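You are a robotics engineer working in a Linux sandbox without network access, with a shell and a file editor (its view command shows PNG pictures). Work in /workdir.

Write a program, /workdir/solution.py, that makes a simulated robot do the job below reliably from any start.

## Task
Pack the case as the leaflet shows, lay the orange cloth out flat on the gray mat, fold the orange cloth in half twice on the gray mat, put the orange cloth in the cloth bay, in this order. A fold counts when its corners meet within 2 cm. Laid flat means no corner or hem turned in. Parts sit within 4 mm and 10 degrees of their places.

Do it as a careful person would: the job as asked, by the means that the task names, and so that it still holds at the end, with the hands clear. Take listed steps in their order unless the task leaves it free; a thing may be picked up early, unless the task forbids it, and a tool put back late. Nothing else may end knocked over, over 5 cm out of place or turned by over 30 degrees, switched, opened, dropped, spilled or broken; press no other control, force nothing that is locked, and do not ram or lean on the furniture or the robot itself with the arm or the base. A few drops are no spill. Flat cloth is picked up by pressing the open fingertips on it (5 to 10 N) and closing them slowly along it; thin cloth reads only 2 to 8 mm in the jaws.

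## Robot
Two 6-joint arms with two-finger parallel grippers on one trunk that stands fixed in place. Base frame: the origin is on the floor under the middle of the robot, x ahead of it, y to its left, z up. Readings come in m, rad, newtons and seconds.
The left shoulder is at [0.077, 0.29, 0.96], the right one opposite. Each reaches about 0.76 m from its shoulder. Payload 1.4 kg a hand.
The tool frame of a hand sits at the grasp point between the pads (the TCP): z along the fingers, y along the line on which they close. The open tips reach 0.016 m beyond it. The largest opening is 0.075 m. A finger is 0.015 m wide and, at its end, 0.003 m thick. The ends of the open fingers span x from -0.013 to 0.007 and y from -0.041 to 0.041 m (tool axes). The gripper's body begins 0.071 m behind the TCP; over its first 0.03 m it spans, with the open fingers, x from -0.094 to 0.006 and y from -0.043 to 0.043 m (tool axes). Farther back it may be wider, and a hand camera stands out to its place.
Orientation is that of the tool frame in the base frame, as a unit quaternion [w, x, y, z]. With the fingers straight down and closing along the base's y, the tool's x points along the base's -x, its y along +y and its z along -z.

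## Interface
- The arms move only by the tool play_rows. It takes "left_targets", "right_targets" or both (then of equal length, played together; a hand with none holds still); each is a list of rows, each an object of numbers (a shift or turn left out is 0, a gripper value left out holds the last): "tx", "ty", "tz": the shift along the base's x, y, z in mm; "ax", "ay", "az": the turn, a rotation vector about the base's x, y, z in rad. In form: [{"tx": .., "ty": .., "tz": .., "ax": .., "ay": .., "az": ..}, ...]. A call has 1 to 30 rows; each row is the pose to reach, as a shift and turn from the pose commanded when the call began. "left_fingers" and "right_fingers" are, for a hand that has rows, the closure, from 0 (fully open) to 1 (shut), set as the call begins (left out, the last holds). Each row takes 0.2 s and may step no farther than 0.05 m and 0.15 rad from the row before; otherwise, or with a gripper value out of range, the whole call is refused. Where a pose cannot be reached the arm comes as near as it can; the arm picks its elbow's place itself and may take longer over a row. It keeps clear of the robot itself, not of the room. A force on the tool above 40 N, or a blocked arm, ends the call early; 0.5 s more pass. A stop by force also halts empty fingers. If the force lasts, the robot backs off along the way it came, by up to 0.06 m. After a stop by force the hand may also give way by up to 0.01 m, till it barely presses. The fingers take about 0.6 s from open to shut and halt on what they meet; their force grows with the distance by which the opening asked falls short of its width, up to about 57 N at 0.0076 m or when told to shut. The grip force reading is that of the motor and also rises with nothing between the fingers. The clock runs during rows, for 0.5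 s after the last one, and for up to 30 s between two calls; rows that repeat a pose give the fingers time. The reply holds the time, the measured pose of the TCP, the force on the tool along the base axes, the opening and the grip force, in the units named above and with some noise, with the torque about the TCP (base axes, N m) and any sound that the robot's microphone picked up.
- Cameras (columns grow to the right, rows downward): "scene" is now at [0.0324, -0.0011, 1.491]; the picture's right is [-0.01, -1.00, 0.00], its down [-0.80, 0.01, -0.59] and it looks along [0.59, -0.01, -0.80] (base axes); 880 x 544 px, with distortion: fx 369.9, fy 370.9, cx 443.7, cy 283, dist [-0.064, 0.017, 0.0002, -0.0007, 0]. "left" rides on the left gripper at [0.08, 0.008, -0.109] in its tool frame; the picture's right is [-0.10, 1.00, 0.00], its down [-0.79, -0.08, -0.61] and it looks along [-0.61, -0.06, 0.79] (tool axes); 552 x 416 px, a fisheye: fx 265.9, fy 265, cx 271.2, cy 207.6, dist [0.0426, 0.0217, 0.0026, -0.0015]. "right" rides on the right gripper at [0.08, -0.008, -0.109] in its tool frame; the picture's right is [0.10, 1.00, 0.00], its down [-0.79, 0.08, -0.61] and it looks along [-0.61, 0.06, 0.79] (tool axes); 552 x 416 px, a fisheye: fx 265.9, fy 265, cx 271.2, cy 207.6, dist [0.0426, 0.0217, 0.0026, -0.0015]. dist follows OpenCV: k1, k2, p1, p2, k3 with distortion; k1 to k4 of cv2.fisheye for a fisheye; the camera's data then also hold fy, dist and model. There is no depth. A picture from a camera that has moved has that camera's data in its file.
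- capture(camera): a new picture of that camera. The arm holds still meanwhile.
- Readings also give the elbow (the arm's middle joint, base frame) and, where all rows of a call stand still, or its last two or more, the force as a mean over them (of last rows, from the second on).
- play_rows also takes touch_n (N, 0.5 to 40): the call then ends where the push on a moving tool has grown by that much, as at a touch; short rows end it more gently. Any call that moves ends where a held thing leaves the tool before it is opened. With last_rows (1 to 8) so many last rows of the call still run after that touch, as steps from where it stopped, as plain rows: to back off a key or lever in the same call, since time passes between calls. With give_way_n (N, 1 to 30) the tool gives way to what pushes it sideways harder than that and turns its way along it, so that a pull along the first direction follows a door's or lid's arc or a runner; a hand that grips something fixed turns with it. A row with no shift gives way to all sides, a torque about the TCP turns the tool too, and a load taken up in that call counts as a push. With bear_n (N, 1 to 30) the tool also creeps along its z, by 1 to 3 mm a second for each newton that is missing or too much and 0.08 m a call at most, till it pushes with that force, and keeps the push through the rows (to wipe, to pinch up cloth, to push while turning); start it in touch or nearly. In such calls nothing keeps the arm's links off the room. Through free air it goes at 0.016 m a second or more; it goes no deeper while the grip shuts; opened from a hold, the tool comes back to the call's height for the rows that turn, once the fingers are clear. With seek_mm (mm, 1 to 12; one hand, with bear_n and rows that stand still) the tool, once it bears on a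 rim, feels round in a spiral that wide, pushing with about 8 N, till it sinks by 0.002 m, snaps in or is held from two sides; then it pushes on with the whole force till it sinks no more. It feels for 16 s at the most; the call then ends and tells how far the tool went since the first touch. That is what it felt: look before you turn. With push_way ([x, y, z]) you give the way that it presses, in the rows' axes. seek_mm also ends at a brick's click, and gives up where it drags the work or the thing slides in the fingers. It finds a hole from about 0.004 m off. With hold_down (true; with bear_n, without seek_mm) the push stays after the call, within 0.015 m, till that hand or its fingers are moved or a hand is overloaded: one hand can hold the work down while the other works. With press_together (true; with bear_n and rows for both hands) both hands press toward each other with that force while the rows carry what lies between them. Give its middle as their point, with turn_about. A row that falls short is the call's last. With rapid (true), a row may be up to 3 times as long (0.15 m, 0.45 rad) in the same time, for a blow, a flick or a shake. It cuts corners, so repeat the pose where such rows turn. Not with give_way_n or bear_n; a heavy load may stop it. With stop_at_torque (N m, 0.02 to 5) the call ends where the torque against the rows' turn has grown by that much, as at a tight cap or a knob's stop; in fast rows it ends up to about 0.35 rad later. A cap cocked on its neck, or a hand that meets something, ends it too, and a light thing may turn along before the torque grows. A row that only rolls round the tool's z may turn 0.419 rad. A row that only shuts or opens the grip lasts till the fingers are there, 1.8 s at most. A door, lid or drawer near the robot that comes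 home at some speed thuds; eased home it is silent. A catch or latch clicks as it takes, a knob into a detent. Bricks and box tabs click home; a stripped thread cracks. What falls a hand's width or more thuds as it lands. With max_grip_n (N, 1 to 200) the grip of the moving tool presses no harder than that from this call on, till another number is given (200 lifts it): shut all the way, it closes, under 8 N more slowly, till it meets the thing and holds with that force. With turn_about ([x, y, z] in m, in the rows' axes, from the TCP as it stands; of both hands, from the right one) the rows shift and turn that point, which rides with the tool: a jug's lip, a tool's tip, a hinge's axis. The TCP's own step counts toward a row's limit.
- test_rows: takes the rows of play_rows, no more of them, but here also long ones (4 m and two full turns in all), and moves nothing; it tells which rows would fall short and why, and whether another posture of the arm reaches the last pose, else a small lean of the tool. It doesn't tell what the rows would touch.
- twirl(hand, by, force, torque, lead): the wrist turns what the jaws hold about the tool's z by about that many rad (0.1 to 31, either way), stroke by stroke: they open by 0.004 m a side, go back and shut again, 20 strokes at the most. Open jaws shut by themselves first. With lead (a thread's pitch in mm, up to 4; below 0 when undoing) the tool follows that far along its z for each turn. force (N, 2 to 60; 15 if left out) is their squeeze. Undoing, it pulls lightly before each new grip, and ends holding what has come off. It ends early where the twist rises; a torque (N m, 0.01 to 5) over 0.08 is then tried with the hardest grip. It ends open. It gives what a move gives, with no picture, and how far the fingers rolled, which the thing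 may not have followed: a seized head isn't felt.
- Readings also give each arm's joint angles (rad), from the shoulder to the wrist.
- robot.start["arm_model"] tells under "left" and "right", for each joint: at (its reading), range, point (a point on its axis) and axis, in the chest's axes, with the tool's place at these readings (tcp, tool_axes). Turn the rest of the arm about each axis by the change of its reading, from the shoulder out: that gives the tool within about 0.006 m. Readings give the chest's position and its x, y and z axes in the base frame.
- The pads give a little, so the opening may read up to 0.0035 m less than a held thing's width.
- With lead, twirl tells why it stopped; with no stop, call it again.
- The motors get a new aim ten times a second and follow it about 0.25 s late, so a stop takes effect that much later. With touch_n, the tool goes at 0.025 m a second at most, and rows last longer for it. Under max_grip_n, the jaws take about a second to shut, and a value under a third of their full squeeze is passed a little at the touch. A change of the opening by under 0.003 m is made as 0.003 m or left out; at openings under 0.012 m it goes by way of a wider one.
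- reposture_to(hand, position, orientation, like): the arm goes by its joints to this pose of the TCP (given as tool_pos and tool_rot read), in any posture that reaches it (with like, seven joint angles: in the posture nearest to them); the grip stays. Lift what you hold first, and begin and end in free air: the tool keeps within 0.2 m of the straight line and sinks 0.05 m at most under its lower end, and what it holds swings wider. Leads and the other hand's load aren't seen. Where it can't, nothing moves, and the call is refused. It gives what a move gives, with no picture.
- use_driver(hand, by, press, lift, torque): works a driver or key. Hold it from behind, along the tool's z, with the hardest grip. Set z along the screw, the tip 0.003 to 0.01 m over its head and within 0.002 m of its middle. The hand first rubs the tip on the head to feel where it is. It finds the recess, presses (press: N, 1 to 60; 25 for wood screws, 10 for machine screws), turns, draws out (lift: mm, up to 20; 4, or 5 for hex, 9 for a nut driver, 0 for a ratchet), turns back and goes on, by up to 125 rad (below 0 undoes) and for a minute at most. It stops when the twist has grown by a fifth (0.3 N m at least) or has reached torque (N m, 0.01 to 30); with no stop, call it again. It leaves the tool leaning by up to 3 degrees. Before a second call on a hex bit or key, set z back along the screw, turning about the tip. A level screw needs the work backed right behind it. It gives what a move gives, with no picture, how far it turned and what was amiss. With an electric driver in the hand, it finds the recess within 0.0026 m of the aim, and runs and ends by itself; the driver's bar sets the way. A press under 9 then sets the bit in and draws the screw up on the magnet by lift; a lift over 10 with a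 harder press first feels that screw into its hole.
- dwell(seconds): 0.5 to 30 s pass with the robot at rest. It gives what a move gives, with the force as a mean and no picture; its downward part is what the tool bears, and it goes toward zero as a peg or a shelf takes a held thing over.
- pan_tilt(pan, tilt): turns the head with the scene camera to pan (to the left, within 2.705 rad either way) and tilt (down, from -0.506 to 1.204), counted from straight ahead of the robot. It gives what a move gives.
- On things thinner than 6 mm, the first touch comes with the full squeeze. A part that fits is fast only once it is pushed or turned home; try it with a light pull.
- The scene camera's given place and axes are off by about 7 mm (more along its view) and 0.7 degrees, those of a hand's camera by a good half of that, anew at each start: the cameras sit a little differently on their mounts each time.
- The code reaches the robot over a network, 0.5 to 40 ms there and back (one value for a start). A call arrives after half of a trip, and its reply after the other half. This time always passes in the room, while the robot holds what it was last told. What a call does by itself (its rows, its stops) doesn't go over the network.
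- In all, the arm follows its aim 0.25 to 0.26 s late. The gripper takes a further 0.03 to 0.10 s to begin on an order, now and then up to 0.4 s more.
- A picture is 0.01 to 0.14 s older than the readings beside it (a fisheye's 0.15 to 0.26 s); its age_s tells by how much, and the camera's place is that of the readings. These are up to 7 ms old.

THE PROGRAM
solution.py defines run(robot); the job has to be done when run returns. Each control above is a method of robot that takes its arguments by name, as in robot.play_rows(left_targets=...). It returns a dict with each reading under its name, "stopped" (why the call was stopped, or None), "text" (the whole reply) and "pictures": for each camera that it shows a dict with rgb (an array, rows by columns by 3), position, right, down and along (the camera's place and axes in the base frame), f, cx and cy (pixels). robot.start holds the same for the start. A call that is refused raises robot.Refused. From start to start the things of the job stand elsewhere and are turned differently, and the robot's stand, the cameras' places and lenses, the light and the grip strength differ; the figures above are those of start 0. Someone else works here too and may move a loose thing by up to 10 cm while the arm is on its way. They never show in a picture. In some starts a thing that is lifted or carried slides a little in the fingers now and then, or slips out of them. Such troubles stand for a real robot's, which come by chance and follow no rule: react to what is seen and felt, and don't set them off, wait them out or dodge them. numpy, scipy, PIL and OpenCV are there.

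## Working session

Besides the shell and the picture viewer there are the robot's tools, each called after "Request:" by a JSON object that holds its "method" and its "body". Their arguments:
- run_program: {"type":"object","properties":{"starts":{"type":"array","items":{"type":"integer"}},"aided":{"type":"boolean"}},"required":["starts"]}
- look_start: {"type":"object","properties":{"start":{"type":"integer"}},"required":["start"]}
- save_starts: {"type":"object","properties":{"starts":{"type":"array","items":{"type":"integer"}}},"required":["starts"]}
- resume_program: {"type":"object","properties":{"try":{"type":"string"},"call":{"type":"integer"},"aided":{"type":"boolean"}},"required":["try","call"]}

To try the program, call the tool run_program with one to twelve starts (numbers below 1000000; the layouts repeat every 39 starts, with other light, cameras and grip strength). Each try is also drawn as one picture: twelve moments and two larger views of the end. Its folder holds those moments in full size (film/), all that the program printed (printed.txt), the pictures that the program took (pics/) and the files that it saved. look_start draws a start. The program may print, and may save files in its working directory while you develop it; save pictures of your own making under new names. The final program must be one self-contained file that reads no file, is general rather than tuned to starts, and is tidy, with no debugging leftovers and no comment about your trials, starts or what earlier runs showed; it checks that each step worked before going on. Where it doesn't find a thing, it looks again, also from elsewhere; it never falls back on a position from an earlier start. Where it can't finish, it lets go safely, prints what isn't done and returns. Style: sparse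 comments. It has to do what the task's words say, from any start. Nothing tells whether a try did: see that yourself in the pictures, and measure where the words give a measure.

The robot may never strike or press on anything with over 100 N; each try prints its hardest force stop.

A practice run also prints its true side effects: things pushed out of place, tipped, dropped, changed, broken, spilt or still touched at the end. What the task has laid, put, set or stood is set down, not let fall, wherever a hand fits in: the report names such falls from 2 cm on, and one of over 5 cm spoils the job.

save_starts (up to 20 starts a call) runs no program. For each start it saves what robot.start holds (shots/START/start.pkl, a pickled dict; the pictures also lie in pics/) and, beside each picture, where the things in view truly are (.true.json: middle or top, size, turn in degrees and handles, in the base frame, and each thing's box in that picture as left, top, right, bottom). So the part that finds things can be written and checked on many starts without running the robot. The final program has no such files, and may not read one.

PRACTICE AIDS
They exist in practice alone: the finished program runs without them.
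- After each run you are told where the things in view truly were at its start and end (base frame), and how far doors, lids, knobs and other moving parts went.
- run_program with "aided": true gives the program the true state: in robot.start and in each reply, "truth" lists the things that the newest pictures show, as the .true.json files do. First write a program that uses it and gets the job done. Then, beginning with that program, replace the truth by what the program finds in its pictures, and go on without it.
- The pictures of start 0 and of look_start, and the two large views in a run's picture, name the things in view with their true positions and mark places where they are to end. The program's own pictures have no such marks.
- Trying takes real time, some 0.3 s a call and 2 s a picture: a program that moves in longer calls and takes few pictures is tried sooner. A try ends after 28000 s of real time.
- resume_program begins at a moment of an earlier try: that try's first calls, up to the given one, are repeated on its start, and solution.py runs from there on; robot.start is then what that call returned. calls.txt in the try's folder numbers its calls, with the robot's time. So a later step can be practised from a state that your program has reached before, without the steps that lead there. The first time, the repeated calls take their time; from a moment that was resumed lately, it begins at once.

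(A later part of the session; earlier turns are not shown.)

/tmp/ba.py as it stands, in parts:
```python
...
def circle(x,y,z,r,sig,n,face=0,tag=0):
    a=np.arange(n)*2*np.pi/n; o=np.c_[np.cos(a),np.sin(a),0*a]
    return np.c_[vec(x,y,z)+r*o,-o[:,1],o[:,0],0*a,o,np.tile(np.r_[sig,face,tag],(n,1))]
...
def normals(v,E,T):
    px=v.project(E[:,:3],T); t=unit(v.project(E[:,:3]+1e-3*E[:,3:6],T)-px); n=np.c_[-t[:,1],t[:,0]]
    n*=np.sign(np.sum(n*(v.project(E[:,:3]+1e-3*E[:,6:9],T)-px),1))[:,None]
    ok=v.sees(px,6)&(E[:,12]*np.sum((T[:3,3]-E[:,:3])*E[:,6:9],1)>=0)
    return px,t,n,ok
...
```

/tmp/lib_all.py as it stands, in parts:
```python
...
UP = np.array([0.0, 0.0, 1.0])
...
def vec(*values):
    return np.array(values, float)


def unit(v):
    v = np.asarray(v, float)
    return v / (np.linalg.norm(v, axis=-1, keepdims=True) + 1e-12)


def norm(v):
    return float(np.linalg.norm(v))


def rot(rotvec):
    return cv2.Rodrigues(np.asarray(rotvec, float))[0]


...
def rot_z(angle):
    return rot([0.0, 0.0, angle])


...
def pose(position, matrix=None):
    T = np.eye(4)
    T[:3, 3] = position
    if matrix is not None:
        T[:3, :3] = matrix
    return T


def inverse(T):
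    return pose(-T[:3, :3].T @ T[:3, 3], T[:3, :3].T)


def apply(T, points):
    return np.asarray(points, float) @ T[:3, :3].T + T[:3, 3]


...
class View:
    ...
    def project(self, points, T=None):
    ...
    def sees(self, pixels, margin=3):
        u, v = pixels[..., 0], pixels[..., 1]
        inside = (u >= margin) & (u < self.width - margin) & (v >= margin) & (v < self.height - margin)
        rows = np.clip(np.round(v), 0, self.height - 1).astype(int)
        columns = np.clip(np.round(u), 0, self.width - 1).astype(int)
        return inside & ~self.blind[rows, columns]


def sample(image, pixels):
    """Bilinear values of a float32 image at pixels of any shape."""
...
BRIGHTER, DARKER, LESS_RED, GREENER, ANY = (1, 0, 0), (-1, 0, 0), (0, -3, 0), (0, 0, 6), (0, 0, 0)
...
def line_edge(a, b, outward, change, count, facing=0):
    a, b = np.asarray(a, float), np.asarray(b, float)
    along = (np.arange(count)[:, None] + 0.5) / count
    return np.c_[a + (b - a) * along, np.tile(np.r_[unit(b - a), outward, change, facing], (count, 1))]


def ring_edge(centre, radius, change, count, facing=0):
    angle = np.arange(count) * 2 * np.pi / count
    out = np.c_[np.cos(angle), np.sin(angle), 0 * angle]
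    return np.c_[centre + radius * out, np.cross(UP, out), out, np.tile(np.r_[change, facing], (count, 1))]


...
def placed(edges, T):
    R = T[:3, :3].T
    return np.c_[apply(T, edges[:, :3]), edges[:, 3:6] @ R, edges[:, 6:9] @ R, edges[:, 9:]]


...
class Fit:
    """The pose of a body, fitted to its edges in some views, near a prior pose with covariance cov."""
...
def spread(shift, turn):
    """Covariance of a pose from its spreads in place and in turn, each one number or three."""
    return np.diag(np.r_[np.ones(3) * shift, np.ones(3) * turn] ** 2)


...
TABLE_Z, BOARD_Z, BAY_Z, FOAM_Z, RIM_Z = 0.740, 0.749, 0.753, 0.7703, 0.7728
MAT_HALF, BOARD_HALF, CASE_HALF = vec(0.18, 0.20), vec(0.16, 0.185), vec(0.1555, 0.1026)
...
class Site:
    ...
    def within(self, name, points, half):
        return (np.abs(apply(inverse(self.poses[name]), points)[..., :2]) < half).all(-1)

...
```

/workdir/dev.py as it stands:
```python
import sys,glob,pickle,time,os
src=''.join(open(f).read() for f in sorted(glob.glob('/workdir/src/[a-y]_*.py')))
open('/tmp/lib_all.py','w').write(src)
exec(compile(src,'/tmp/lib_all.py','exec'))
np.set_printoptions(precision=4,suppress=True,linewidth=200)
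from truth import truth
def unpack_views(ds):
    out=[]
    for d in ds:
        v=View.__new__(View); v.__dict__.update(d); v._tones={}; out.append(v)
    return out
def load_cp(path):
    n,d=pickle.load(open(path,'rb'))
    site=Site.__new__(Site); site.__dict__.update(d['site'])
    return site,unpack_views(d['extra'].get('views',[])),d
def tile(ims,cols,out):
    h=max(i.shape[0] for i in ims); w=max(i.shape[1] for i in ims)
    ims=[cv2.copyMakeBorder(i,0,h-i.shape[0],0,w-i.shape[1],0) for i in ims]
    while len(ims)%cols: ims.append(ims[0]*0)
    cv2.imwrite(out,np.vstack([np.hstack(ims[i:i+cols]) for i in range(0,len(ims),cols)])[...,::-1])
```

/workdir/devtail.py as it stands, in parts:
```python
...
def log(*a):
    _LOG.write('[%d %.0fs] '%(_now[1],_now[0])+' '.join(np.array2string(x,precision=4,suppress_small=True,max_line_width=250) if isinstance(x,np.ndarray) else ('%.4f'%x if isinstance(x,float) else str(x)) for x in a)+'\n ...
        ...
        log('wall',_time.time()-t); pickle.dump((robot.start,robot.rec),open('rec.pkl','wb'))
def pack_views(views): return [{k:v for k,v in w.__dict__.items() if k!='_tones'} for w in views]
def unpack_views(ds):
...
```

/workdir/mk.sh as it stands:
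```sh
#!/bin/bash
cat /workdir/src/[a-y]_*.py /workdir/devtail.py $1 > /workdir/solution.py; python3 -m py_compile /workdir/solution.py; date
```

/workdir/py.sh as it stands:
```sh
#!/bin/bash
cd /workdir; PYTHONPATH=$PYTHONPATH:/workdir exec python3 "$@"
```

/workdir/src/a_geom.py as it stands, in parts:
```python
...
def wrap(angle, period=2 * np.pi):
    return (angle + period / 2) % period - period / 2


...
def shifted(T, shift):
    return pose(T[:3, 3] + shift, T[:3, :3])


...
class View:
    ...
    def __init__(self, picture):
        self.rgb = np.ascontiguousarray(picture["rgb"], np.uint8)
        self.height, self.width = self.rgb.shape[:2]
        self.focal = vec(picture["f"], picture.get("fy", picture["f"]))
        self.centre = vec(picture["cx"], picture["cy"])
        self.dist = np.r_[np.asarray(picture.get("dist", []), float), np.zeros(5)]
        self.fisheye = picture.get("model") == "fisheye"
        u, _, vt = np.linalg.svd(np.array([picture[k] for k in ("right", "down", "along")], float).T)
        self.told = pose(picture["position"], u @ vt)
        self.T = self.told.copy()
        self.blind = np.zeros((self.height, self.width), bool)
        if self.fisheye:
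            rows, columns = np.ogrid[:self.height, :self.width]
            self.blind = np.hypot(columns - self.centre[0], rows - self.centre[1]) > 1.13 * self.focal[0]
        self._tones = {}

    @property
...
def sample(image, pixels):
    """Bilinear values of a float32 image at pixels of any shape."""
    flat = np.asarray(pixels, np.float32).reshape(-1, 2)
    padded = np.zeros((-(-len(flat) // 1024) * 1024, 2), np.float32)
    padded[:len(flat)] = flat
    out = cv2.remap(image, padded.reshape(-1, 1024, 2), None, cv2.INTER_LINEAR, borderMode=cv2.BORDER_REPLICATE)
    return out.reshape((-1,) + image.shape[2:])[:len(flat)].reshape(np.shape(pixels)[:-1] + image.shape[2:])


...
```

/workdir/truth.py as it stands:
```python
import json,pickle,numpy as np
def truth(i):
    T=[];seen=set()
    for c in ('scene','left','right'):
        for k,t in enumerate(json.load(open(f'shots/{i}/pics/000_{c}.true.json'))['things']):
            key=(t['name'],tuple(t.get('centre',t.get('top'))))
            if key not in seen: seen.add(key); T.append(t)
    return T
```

View /workdir/v/a.png

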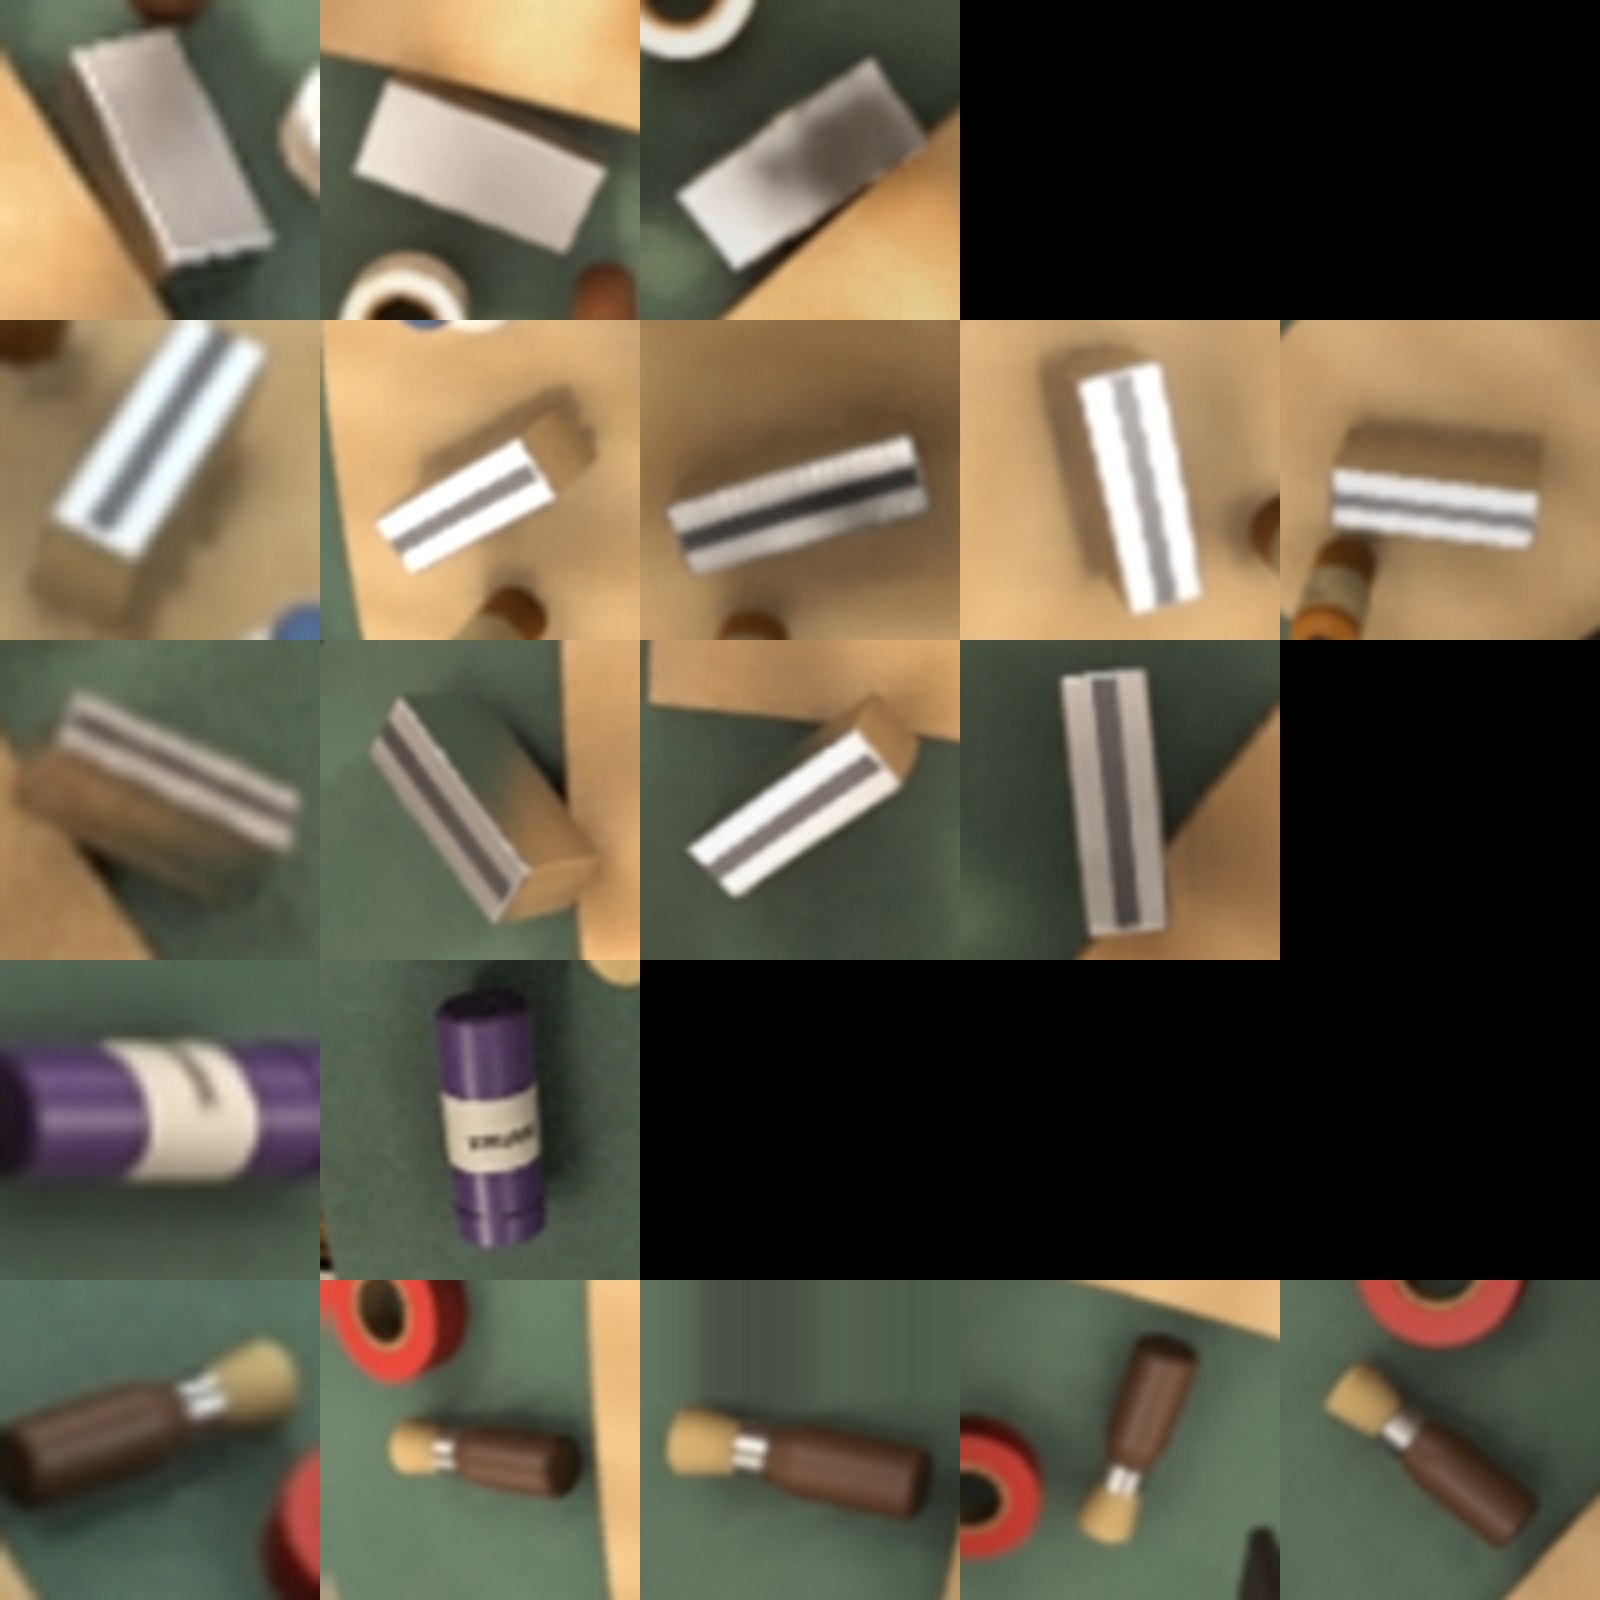

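```bash
cd /workdir && cat > src/d_parts.py <<'EOF'


class Lathe:
    """A round part. Its profile runs from the foot outward, up and in: (height, radius, paint up to there) in mm."""

    def __init__(self, *profile):
        self.profile = np.array([row[:2] for row in profile], float) / 1000
        self.paints = [row[2] for row in profile[1:]]
        self.height, self.radius = self.profile.max(0)
        self.bore = self.profile[0, 1]
        steps = np.diff(self.profile, axis=0)
        self.slants = unit(steps[:, ::-1] * (-1, 1))
        areas = np.linalg.norm(steps, axis=1) * (self.profile[1:, 1] + self.profile[:-1, 1])
        areas *= [paint is not None for paint in self.paints]
        count = 160
        along = np.interp((np.arange(count) + 0.5) / count, np.r_[0, np.cumsum(areas)] / areas.sum(),
                          np.arange(len(profile)))
        band = along.astype(int)
        angle = np.arange(count) * 2.39996
        self.skin = self._around(self.profile[band] + steps[band] * (along % 1)[:, None], angle)
        self.normals = self._around(self.slants[band], angle)
        self.skin_paints = [self.paints[k] for k in band]
        self.hull = np.vstack([self._around(row, np.arange(12) * np.pi / 6) for row in self.profile if row[1]])

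    @staticmethod
    def _around(height_radius, angle):
        z, r = np.moveaxis(np.asarray(height_radius), -1, 0)
        return np.stack(np.broadcast_arrays(r * np.cos(angle), r * np.sin(angle), z), -1)

    def _inside(self, points):
        outer = self.profile[1:-1]
        r = np.hypot(points[..., 0], points[..., 1])
        limit = np.interp(points[..., 2], outer[:, 0] + 1e-7 * np.arange(len(outer)), outer[:, 1], 0, 0)
        return (r < limit - 0.0004) & (r > self.bore + 0.0004)

    def edges(self, T, view):
        """Its outline and the borders of its paints, as the view sees them at this pose."""
        eye = apply(inverse(T), view.eye)
        bearing, away = np.arctan2(eye[1], eye[0]), np.hypot(eye[0], eye[1]) + 1e-9
        edges = []
        for k, (a, b, (up, out)) in enumerate(zip(self.profile, self.profile[1:], self.slants)):
            cosine = (a[1] - up * (eye[2] - a[0]) / out) / away if out > 0.5 else 2.0
            for angle in bearing + np.arccos(cosine) * vec(-1, 1) if abs(cosine) < 0.98 else ():
                edges.append(line_edge(self._around(a, angle), self._around(b, angle), self._around((0, 1), angle),
                                       ANY, int(norm(b - a) / 0.003 + 0.5)))
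            if k:
                ring = ring_edge(a[0] * UP, a[1], ANY, int(a[1] / 0.0005))
                angle = np.arctan2(ring[:, 7], ring[:, 6])
                below, above = (np.sum(self._around(self.slants[j], angle) * unit(eye - ring[:, :3]), 1)
                                for j in (k - 1, k))
                border = self.paints[k - 1] != self.paints[k] and None not in self.paints[k - 1:k + 1]
                edges.append(ring[(below * above < 0) | (border & (np.minimum(below, above) > 0.2))])
        edges = np.vstack(edges)
        sight = edges[:, None, :3] + unit(eye - edges[:, None, :3]) * np.geomspace(0.002, 0.07, 12)[:, None]
        return placed(edges[~self._inside(sight).any(1)], T)

    def rests(self):
        """The poses in which it can rest at the origin, and the period of each about the vertical."""
        if self.bore:
            return [(np.eye(4), 0.0)]
        return [(np.eye(4), 0.0), (pose((-self.height / 2, 0, self.radius), rot([0, np.pi / 2, 0])), 2 * np.pi)]


class Block:
    """The splicing block. Its faces are mirrors: only the one that looks up has a colour of its own."""

    half, height, radius, bore, groove = vec(0.034, 0.011, 0.015), 0.030, 0.011, 0.0, 0.003

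    def __init__(self):
        middle = self.half[2] * UP
        self.hull = np.array(list(itertools.product((-1, 1), np.linspace(-1, 1, 3), (-1, 1)))) * self.half + middle
        faces = [(axis, side) for axis in (1, 2) for side in (-1, 1)]
        grid = np.array(list(itertools.product(np.linspace(-0.92, 0.92, 10), (-0.8, -0.5, 0.5, 0.8))))
        self.skin = np.vstack([np.insert(grid, axis, side, 1) for axis, side in faces]) * self.half + middle
        self.normals = np.repeat([side * np.eye(3)[axis] for axis, side in faces], len(grid), 0)
        self.skin_paints = ["steel"] * len(self.skin)

    def edges(self, T, view):
        axis = 1 + int(abs(T[2, 2]) > abs(T[2, 1]))
        up, across = np.eye(3)[axis] * np.sign(T[2, axis]), np.eye(3)[3 - axis]
        middle, along = self.half[2] * UP + up * self.half, vec(1, 0, 0)
        edges = []
        for side in (-1, 1):
            for out, way, count in ((across, along, 20), (along, across, 8)):
                centre = middle + side * out * self.half
                edges.append(line_edge(centre - 0.9 * way * self.half, centre + 0.9 * way * self.half, side * out,
                                       ANY, count))
            if unit(apply(inverse(T), view.eye) - self.height * UP)[2] > 0.25:
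                end = vec(0.9 * self.half[0], side * self.groove, self.height)
                edges.append(line_edge(end * (-1, 1, 1), end, (0, side, 0), BRIGHTER, 14))
        return placed(np.vstack(edges), T)

    def rests(self):
        return [(np.eye(4), np.pi), (pose((0, self.half[2], self.half[1]), rot([np.pi / 2, 0, 0])), 2 * np.pi),
                (pose(self.height * UP, rot([np.pi, 0, 0])), np.pi)]


def roll(radius, paint):
    return Lathe((0, 11, None), (0, radius, paint), (16, radius, paint), (16, 13, paint), (16, 11, "tan"))


SHAPES = {
    "splicing roll": roll(20, "white"), "red leader roll": roll(24, "red"), "green leader roll": roll(24, "green"),
    "splicing block": Block(),
    "oil bottle": Lathe((0, 0, None), (0, 12, None), (18, 12, "amber"), (40, 12, "cream"), (44, 12, "amber"),
                        (51, 7, "amber"), (61, 6.8, "black"), (74, 2, "black"), (74, 0, "black")),
    "head brush": Lathe((0, 0, None), (0, 10.3, None), (38, 10.3, "brown"), (42, 8, "brown"), (53, 7, None),
                        (70, 9.5, "tan"), (70, 0, "tan")),
    "swab tube": Lathe((0, 0, None), (0, 14.6, None), (23, 14.6, "purple"), (50, 14.6, "cream"),
                       (78, 14.8, "purple"), (78, 0, "purple")),
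    "cleaner bottle": Lathe((0, 0, None), (0, 17, None), (18, 17, "white"), (48, 17, "sky"), (53, 17, "white"),
                            (61, 9.5, "white"), (76, 9.5, "blue"), (76, 0, "blue")),
}
EOF
cat >> dev.py <<'EOF'
TRUE_NAMES={'head cleaner bottle':'cleaner bottle'}
def true_parts(s,site,T=None):
    T=T or truth(s%39); off=site.poses['case'][:3,3]-[*[t for t in truth(s%39) if t['name']=='tape care case'][0]['centre'][:2],0]
    out={}
    for t in T:
        n=TRUE_NAMES.get(t['name'],t['name'])
        if n=='leader roll': n='red leader roll' if 'red leader roll' not in out else 'green leader roll'
        if n in SHAPES and n not in out: out[n]=(t['centre']+off,np.radians(t['yaw']),t['tilt'])
    return out
STARTS=(0,1,4,7,8,11,14,19,25,32,33,35)
EOF
cat > /tmp/v.py <<'EOF'
from dev import *
from collections import defaultdict
D=defaultdict(list); 
for s in STARTS:
    site,views,d=load_cp(f'runs/008_start{s}/cp_cal.pkl')
    P=true_parts(s,site); case=site.poses['case']
    for vi,v in enumerate(views):
        if not getattr(v,'located',1): continue
        img=np.log(cv2.GaussianBlur(v.rgb.astype(np.float32),(0,0),0.7)+8)
        def grid(x0,x1,y0,y1,z):
            X,Y=np.meshgrid(np.linspace(x0,x1,14),np.linspace(y0,y1,8)); px=v.project(apply(case,np.c_[X.ravel(),Y.ravel(),np.full(X.size,z)])); return sample(img,px[v.sees(px)])
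        S={'board':grid(-.15,.15,-.25,-.125,BOARD_Z),'table':grid(-.19,.15,-.40,-.28,TABLE_Z),'mat':grid(-.17,.17,.14,.5,TABLE_Z),'bay':grid(-.0,.13,-.08,.08,BAY_Z),'foam':grid(-.145,-.03,-.09,.09,FOAM_Z)}
        if len(S['board'])<30 or len(S['table'])<30: continue
        b,t=np.median(S['board'],0),np.median(S['table'],0)
        g=(b+t)/2-(np.log([210,170,115])+np.log([88,118,93]))/2
        D['gain'].append(g[None])
        for k in S: D[k].append(S[k]-g)
        for n,(c,yaw,tilt) in P.items():
            if tilt>3: continue
            sh=SHAPES[n]; T=pose(c-sh.height/2*UP,rot_z(yaw))
            p=apply(T,sh.skin); N=sh.normals@T[:3,:3].T; f=np.sum(N*unit(v.eye-p),1); px=v.project(p); ok=(f>.5)&v.sees(px)
            if n=='splicing block': ok&=N[:,2]>.7
            col=sample(img,px)-g
            for k in np.nonzero(ok)[0]: D[sh.skin_paints[k]+(' top' if N[k,2]>.6 else ' side')].append(col[k][None])
im=np.full((900,1800,3),255,np.uint8)
for k in sorted(D):
    X=np.vstack(D[k]); F=np.c_[X.mean(1),X[:,0]-X[:,1],X[:,2]-X[:,1]]; m=np.median(F,0); sd=(np.percentile(F,90,0)-np.percentile(F,10,0))/2.56
    print('%-12s'%k,len(X),np.round(np.exp(np.median(X,0))-8).astype(int),np.round(m,2),np.round(sd,2))
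    if k=='gain': continue
    c=np.clip(np.exp(np.median(X,0))-8,0,220).tolist()
    for f in F[np.random.permutation(len(F))[:400]]:
        cv2.circle(im,(int(350+f[1]*350),int(350-f[2]*350)),2,c,-1)
        cv2.circle(im,(int(1250+f[1]*350),int(850-(f[0]-3)*300)),2,c,-1)
cv2.imwrite('v/a.png',im[...,::-1])
EOF
./py.sh /tmp/v.py
```

```text
Traceback (most recent call last):
  File "/tmp/v.py", line 12, in <module>
    S={'board':grid(-.15,.15,-.25,-.125,BOARD_Z),'table':grid(-.19,.15,-.40,-.28,TABLE_Z),'mat':grid(-.17,.17,.14,.5,TABLE_Z),'bay':grid(-.0,.13,-.08,.08,BAY_Z),'foam':grid(-.145,-.03,-.09,.09,FOAM_Z)}
                                                         ~~~~^^^^^^^^^^^^^^^^^^^^^^^^^^^^
  File "/tmp/v.py", line 11, in grid
    X,Y=np.meshgrid(np.linspace(x0,x1,14),np.linspace(y0,y1,8)); px=v.project(apply(case,np.c_[X.ravel(),Y.ravel(),np.full(X.size,z)])); return sample(img,px[v.sees(px)])
                                                                                                                                                ~~~~~~^^^^^^^^^^^^^^^^^^^^
  File "/tmp/lib_all.py", line 172, in sample
    out = cv2.remap(image, padded.reshape(-1, 1024, 2), None, cv2.INTER_LINEAR, borderMode=cv2.BORDER_REPLICATE)
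cv2.error: OpenCV(4.12.0) /io/opencv/modules/imgproc/src/imgwarp.cpp:1703: error: (-215:Assertion failed) !_map1.empty() in function 'remap'
```

View /workdir/v/a.png

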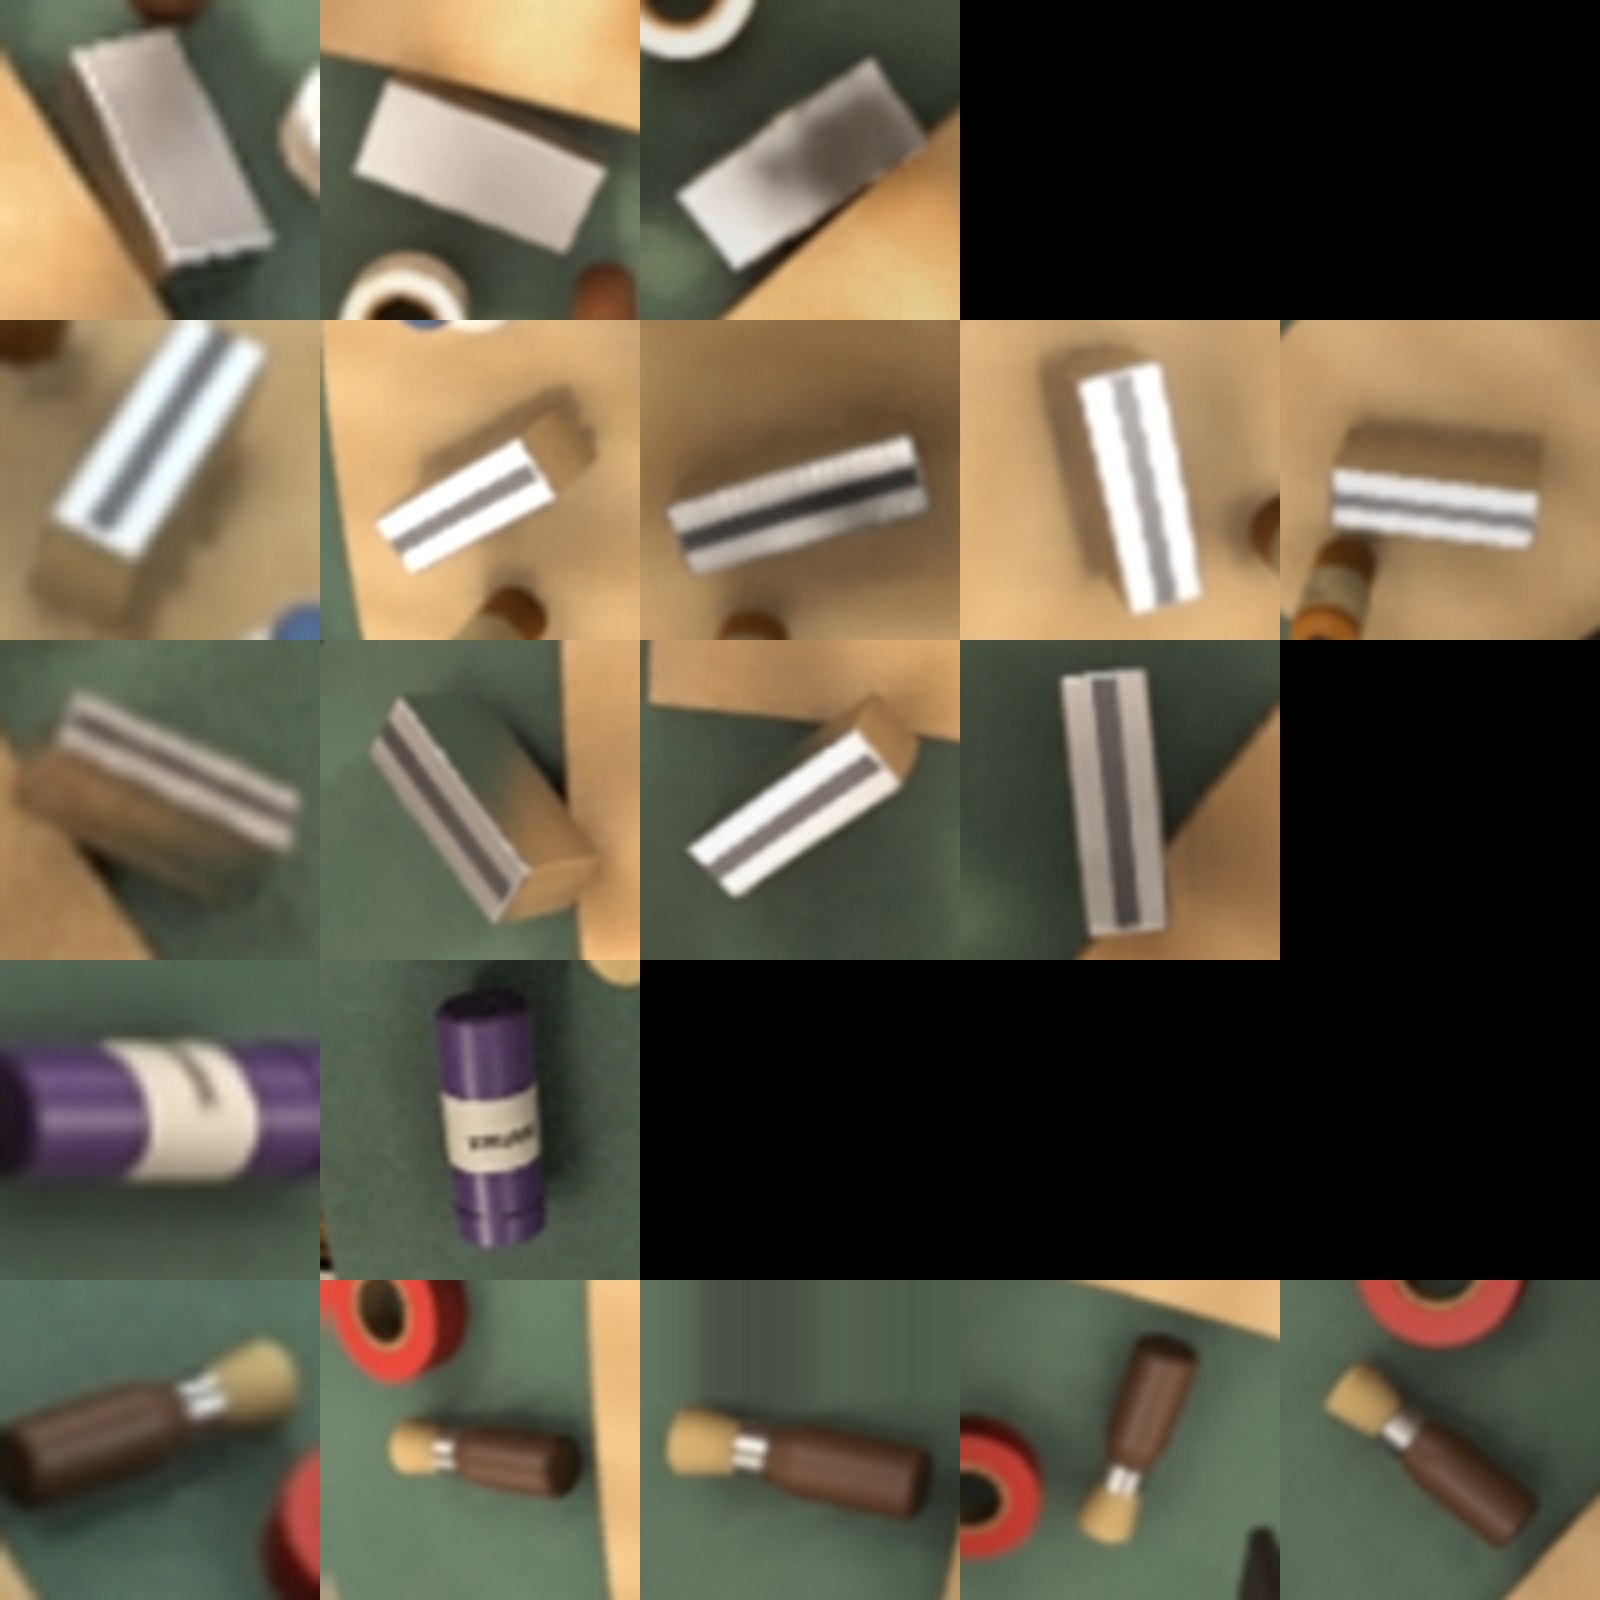

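```bash
cd /workdir && sed -i 's|padded = np.zeros((-(-len(flat) // 1024) \* 1024, 2), np.float32)|padded = np.zeros(((len(flat) // 1024 + 1) * 1024, 2), np.float32)|' src/a_geom.py && ./py.sh /tmp/v.py
```

```text
amber side   711 [135  91  30] [ 4.4   0.39 -0.88] [0.36 0.11 0.24]
bay          4674 [70 73 66] [ 4.35 -0.04 -0.09] [0.17 0.02 0.02]
black side   314 [48 41 24] [ 3.79  0.13 -0.34] [0.34 0.19 0.23]
blue side    139 [57 71 78] [ 4.33 -0.16  0.07] [0.35 0.1  0.11]
blue top     296 [ 85 114 134] [ 4.76 -0.27  0.18] [0.18 0.09 0.11]
board        5686 [185 161 106] [ 5.04  0.13 -0.4 ] [0.21 0.03 0.04]
brown side   775 [54 39 21] [ 3.78  0.28 -0.49] [0.32 0.09 0.09]
cream side   558 [129 117  80] [ 4.73  0.05 -0.3 ] [0.39 0.09 0.17]
foam         4542 [109 114 105] [ 4.76 -0.04 -0.08] [0.4  0.02 0.02]
gain         59 [-7 -7 -7] [-0.01  0.07  0.05] [0.08 0.04 0.02]
green side   86 [44 67 47] [ 4.14 -0.4  -0.56] [0.36 0.34 0.23]
green top    1161 [ 77 131  78] [ 4.61 -0.47 -0.47] [0.14 0.22 0.06]
mat          3667 [107 109 100] [ 4.72 -0.04 -0.08] [0.17 0.18 0.12]
purple side  484 [55 44 56] [4.08 0.18 0.24] [0.41 0.12 0.16]
purple top   469 [125 106 146] [4.89 0.17 0.3 ] [0.13 0.06 0.11]
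red side     181 [89 39 22] [ 3.94  0.84 -0.42] [0.37 0.31 0.13]
red top      1809 [185  86  67] [ 4.7   0.71 -0.24] [0.18 0.2  0.07]
sky side     463 [83 98 95] [ 4.6  -0.15 -0.04] [0.19 0.07 0.06]
steel top    1404 [206 216 195] [ 5.36 -0.06 -0.09] [0.24 0.04 0.04]
table        4874 [ 89 112  87] [ 4.64 -0.22 -0.24] [0.19 0.08 0.04]
tan side     122 [105  87  48] [ 4.43  0.17 -0.54] [0.39 0.08 0.09]
tan top      1202 [163 140  89] [ 4.89  0.11 -0.42] [0.3  0.15 0.09]
white side   704 [106 102  79] [ 4.63  0.01 -0.23] [0.33 0.09 0.09]
white top    1870 [210 214 182] [ 5.35 -0.02 -0.15] [0.19 0.04 0.04]
```

```bash
cd /workdir && cat > src/e_find.py <<'EOF'


# Colours of faces that look up, in white light: log brightness, log red/green, log blue/green; spreads of the last two.
PAINTS = {
    "amber": (5.0, 0.40, -0.72, 0.12, 0.25), "black": (4.1, 0.05, -0.08, 0.18, 0.2),
    "blue": (4.8, -0.21, 0.26, 0.1, 0.11), "brown": (4.35, 0.28, -0.30, 0.1, 0.1),
    "cream": (5.35, 0.05, -0.12, 0.08, 0.12), "green": (4.62, -0.47, -0.39, 0.22, 0.1),
    "purple": (4.8, 0.2, 0.4, 0.1, 0.16), "red": (4.68, 0.77, -0.17, 0.24, 0.1),
    "sky": (5.2, -0.15, 0.14, 0.08, 0.08), "steel": (5.3, 0.02, -0.02, 0.07, 0.07),
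    "tan": (5.0, 0.17, -0.35, 0.1, 0.1), "white": (5.35, 0.02, -0.06, 0.06, 0.07),
    "table": (4.64, -0.18, -0.155, 0.06, 0.05), "board": (5.04, 0.17, -0.315, 0.04, 0.05),
    "mat": (4.72, 0.0, 0.0, 0.035, 0.035), "case": (4.45, 0.0, 0.0, 0.035, 0.035)}
GROUNDS = ("table", "board", "mat", "case")
SIDE_LIGHT, CLUTTER = vec(-0.65, 0.04, -0.1), 0.05


def density(shade, paint, aside=0.0):
    """How likely a paint looks like this; aside runs from 0 for a face that looks up to 1 for an upright one."""
    paint, aside = np.asarray(paint, np.float32), np.asarray(aside, np.float32)
    power, volume = 0.0, 15.7
    for k, width in enumerate((0.28 + 0.14 * aside, paint[..., 3] + 0.02 * aside, paint[..., 4] + 0.03 * aside)):
        power = power + ((shade[..., k] - paint[..., k] - np.float32(SIDE_LIGHT[k]) * aside) / width) ** 2
        volume = volume * width
    return np.exp(-0.5 * power) / volume


def shades(view, site):
    """The picture in the measures of PAINTS, balanced on the fixtures, and how likely each pixel is bare ground."""
    if view.shades is None:
        log = np.log(cv2.GaussianBlur(view.rgb.astype(np.float32), (0, 0), 0.8) + 8)
        image = np.dstack([log.mean(2), log[..., 0] - log[..., 1], log[..., 2] - log[..., 1]])
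        points = apply(site.poses["case"], np.mgrid[-0.19:0.17:0.012, -0.4:0.55:0.012, :1].reshape(3, -1).T)
        points[:, 2] = site.floor(points)
        ground = np.select([site.within("case", points, CASE_HALF), site.within("board", points, BOARD_HALF),
                            site.within("mat", points, MAT_HALF)], [3, 1, 2], 0)
        pixels = view.project(points)
        seen = view.sees(pixels)
        casts = sample(image, pixels[seen]) - np.array([PAINTS[name][:3] for name in GROUNDS])[ground[seen]]
        if len(casts):
            image -= np.median(casts, 0)
        view.shades = np.dstack([image, sum(density(image, PAINTS[name]) for name in GROUNDS) / 3])
    return view.shades


def odds(shade, paint, aside):
    """From -1 where a pixel shows ground to 1 where it shows the paint."""
    return np.clip(np.log((density(shade, paint, aside) + CLUTTER) / (shade[..., 3] + CLUTTER)) / 3, -1, 1)


def likeness(views, site, shape, poses, every=1):
    """How well the views show the shape's colours at each of the poses, and how many views' worth of it is in sight."""
    poses = np.asarray(poses, np.float32).reshape(-1, 4, 4)
    turn = poses[:, :3, :3].transpose(0, 2, 1)
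    points, normals = shape.skin[::every] @ turn + poses[:, None, :3, 3], shape.normals[::every] @ turn
    paints = np.array([PAINTS[name] for name in shape.skin_paints[::every]])
    counted = normals[..., 2] > (0.7 if isinstance(shape, Block) else -2)
    total, sight = 0.0, 0.0
    for view in views:
        pixels = view.project(points)
        weight = np.maximum(np.sum(normals * unit(view.eye - points), -1) - 0.15, 0) * counted
        weight *= view.sees(pixels) / (weight.sum(1, keepdims=True) + 1e-6)
        score = odds(sample(shades(view, site), pixels), paints, np.minimum(1 - normals[..., 2], 1))
        total, sight = total + np.sum(weight * score, 1), sight + weight.sum(1)
    return total / (sight + 0.3), sight


class Sighting:
    """A part's pose, fitted to its edges near a guess, and a score of how well the views bear it out."""

    def __init__(self, views, site, shape, T, cov, reaches=(4, 3, 2)):
        middle = pose(shape.height / 2 * UP)
        self.fit = Fit(views, lambda M, view: shape.edges(M @ inverse(middle), view), T @ middle, cov, reaches)
        self.T = self.fit.T @ inverse(middle)
        self.centre = self.fit.T[:3, 3]
        self.colour, self.sight = (float(v[0]) for v in likeness(views, site, shape, self.T))
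        self.score = self.colour + self.fit.share


def settled(site, shape, T):
    """The part let down flat on what is under it, and the doubt that is left of such a pose."""
    level = min((rest for rest, _ in shape.rests()), key=lambda rest: -rest[2, :3] @ T[2, :3])
    up = T[:3, :3] @ level[2, :3]
    centre = apply(T, shape.height / 2 * UP)
    flat = pose(centre, rot(np.cross(up, UP)) @ T[:3, :3]) @ pose(-shape.height / 2 * UP)
    hull = apply(flat, shape.hull)
    floor = site.floor(hull)
    if np.ptp(floor) > 0.001:
        return T, spread(0.004, (0.15, 0.15, 0.15))
    turn = (0.004, 0.004, 0.15) if up @ T[:3, 2] > 0.9 else (0.03, 0.03, 0.15)
    return shifted(flat, (floor.max() - hull[:, 2].min()) * UP), spread((0.004, 0.004, 0.0005), turn)


def seek(views, site, shape, spots):
    """The best sightings of a part at or near these spots of the table, the best first."""
    rng = np.random.default_rng(0)
    presence, sight = 0.0, 0.3
    for view in views:
        pixels = view.project(spots + 0.014 * UP)
        shade, seen = sample(shades(view, site), pixels), view.sees(pixels)
        presence = presence + seen * np.max([odds(shade, PAINTS[p], 0.4) for p in set(shape.skin_paints)], 0)
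        sight = sight + seen
    seeds = spots[np.argsort(-presence / sight)[:250]]
    sightings = []
    for rest, period in shape.rests():
        def poses_of(rows):
            T = np.tile(np.eye(4), (len(rows), 1, 1))
            T[:, :3, :3] = Rotation.from_rotvec(rows[:, 2:] * UP).as_matrix()
            T[:, :2, 3] = rows[:, :2]
            T[:, 2, 3] = site.floor(T[:, :3, 3])
            return T @ rest

        rows = np.c_[seeds[:, :2], np.zeros(len(seeds))]
        for scatter, count in ((0.012, 4000 if period else 1500), (0.005, 1000), (0.002, 600)):
            rows = np.vstack([rows, rows[rng.integers(len(rows), size=count)]
                              + rng.standard_normal((count, 3)) * scatter * (1, 1, 30 * bool(period))])
            rows[:, 2] += rng.uniform(0, period, len(rows)) * (scatter > 0.01)
            order = np.argsort(-likeness(views, site, shape, poses_of(rows), 3 if scatter > 0.004 else 1)[0])
            cells = np.c_[rows[order, :2] // 0.012, wrap(rows[order, 2]) // 0.8]
            rows = rows[order[np.sort(np.unique(cells, axis=0, return_index=True)[1])[:40]]]
        best = []
        for row in rows:
            if len(best) < 3 and all(norm(row[:2] - other[:2]) > 0.025 or np.cos(row[2] - other[2]) < 0
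                                     for other in best):
                best.append(row)
        sightings += [sight_near(views, site, shape, T) for T in poses_of(np.array(best))]
    return sorted(sightings, key=lambda sighting: -sighting.score)


def sight_near(views, site, shape, T):
    for reaches in ((5, 4), (3, 2)):
        sighting = Sighting(views, site, shape, *settled(site, shape, T), reaches)
        T = sighting.T
    return sighting


def table_spots(site, x=(-0.2, 0.21), y=(-0.41, -0.11)):
    spots = apply(site.poses["case"], np.mgrid[x[0]:x[1]:0.004, y[0]:y[1]:0.004, :1].reshape(3, -1).T)
    spots[:, 2] = site.floor(spots)
    return spots
EOF
python3 - <<'EOF'
import re
p='/workdir/src/a_geom.py'; s=open(p).read()
s=s.replace("        self._tones = {}\n","        self._tones, self.shades = {}, None\n"); open(p,'w').write(s)
for p in ('/workdir/dev.py','/workdir/devtail.py'):
    s=open(p).read(); s=s.replace("v._tones={};","v._tones={}; v.shades=None;").replace("if k!='_tones'}","if k not in ('_tones','shades')}"); open(p,'w').write(s)
EOF
cat > /tmp/det.py <<'EOF'
from dev import *
import sys
for s in [int(a) for a in sys.argv[1:]] or STARTS:
    site,views,d=load_cp(glob.glob(f'runs/*_start{s}/cp_cal.pkl')[-1])
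    views=[v for v in views if getattr(v,'located',1)]
    P=true_parts(s,site); spots=table_spots(site); t=time.time(); out=[]
    for n,sh in SHAPES.items():
        S=seek(views,site,sh,spots); b=S[0]; c,yaw,tilt=P[n]
        e=(b.centre-c)*1000; tl=np.degrees(np.arccos(np.clip(b.T[2,2],-1,1)))
        other=[x for x in S[1:] if norm(x.centre-b.centre)>.015 or x.T[:3,2]@b.T[:3,2]<.7]
        out.append('%s%s %.1f,%.1f t%d/%d c%.2f e%.2f n%.1f 2nd %.2f'%('!!' if norm(e)>3 or abs(tl-tilt)>5 else '',n[:3]+n.split()[-1][0],norm(e[:2]),e[2],tl,tilt,b.colour,b.fit.share,b.sight,b.score-other[0].score if other else 9))
    print(s,'%.0fs'%(time.time()-t),' | '.join(out),flush=True)
EOF
./py.sh /tmp/det.py 0 1 33 35
```

```text
0 7s !!splr 108.1,0.1 t0/0 c0.87 e0.10 n2.0 2nd 0.01 | redr 0.1,-1.0 t0/0 c0.85 e0.56 n4.8 2nd 1.20 | grer 0.3,-0.5 t15/13 c0.89 e0.51 n4.0 2nd 0.86 | !!splb 204.6,-9.0 t179/0 c0.87 e0.32 n2.0 2nd 0.03 | oilb 0.2,0.3 t0/0 c0.53 e0.74 n5.0 2nd 0.77 | heab 0.2,-0.7 t0/0 c0.57 e0.71 n5.0 2nd 0.72 | swat 0.2,-0.3 t0/0 c0.63 e0.60 n3.9 2nd 0.66 | cleb 0.4,1.0 t0/0 c0.61 e0.57 n4.9 2nd 0.52
1 7s !!splr 133.6,-0.0 t0/0 c0.87 e0.11 n2.0 2nd 0.02 | redr 1.1,0.1 t0/0 c0.87 e0.24 n5.0 2nd 0.92 | grer 0.6,-0.6 t0/0 c0.82 e0.56 n3.5 2nd 1.16 | !!splb 186.7,-13.1 t89/0 c0.87 e0.32 n2.0 2nd 0.01 | oilb 1.1,0.9 t0/0 c0.58 e0.68 n4.7 2nd 0.75 | heab 0.4,-0.7 t0/0 c0.58 e0.70 n4.9 2nd 0.68 | swat 1.0,-0.2 t93/90 c0.75 e0.59 n4.5 2nd 0.17 | !!cleb 339.7,-30.0 t89/0 c0.43 e0.20 n1.5 2nd 0.01
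33 5s !!splr 91.3,0.0 t0/0 c0.75 e0.14 n1.0 2nd 0.04 | redr 0.6,0.3 t0/0 c0.87 e0.59 n4.0 2nd 0.87 | grer 0.8,-0.2 t0/0 c0.78 e0.51 n2.0 2nd 0.65 | !!splb 155.5,4.0 t179/90 c0.77 e0.46 n1.0 2nd 0.03 | oilb 0.5,-0.3 t0/0 c0.41 e0.53 n4.0 2nd 0.56 | heab 0.7,-0.2 t0/0 c0.50 e0.68 n2.3 2nd 0.63 | swat 1.0,0.3 t0/0 c0.72 e0.63 n3.8 2nd 0.86 | !!cleb 307.9,-9.0 t0/0 c0.51 e0.07 n1.0 2nd 0.01
35 7s !!splr 230.0,-9.0 t0/0 c0.86 e0.10 n2.0 2nd 0.07 | !!redr 5.6,0.1 t0/0 c0.85 e0.48 n3.4 2nd 1.13 | !!grer 5.2,0.1 t0/0 c0.75 e0.41 n2.6 2nd 0.97 | !!splb 282.6,-13.0 t89/0 c0.85 e0.34 n2.0 2nd 0.05 | !!oilb 3.4,0.6 t0/0 c0.51 e0.66 n5.0 2nd 0.73 | !!heab 5.4,-0.1 t91/90 c0.70 e0.57 n5.0 2nd 0.30 | !!swat 5.4,0.1 t0/0 c0.72 e0.58 n5.0 2nd 0.71 | !!cleb 3.0,0.7 t0/0 c0.57 e0.53 n5.0 2nd 0.49
```

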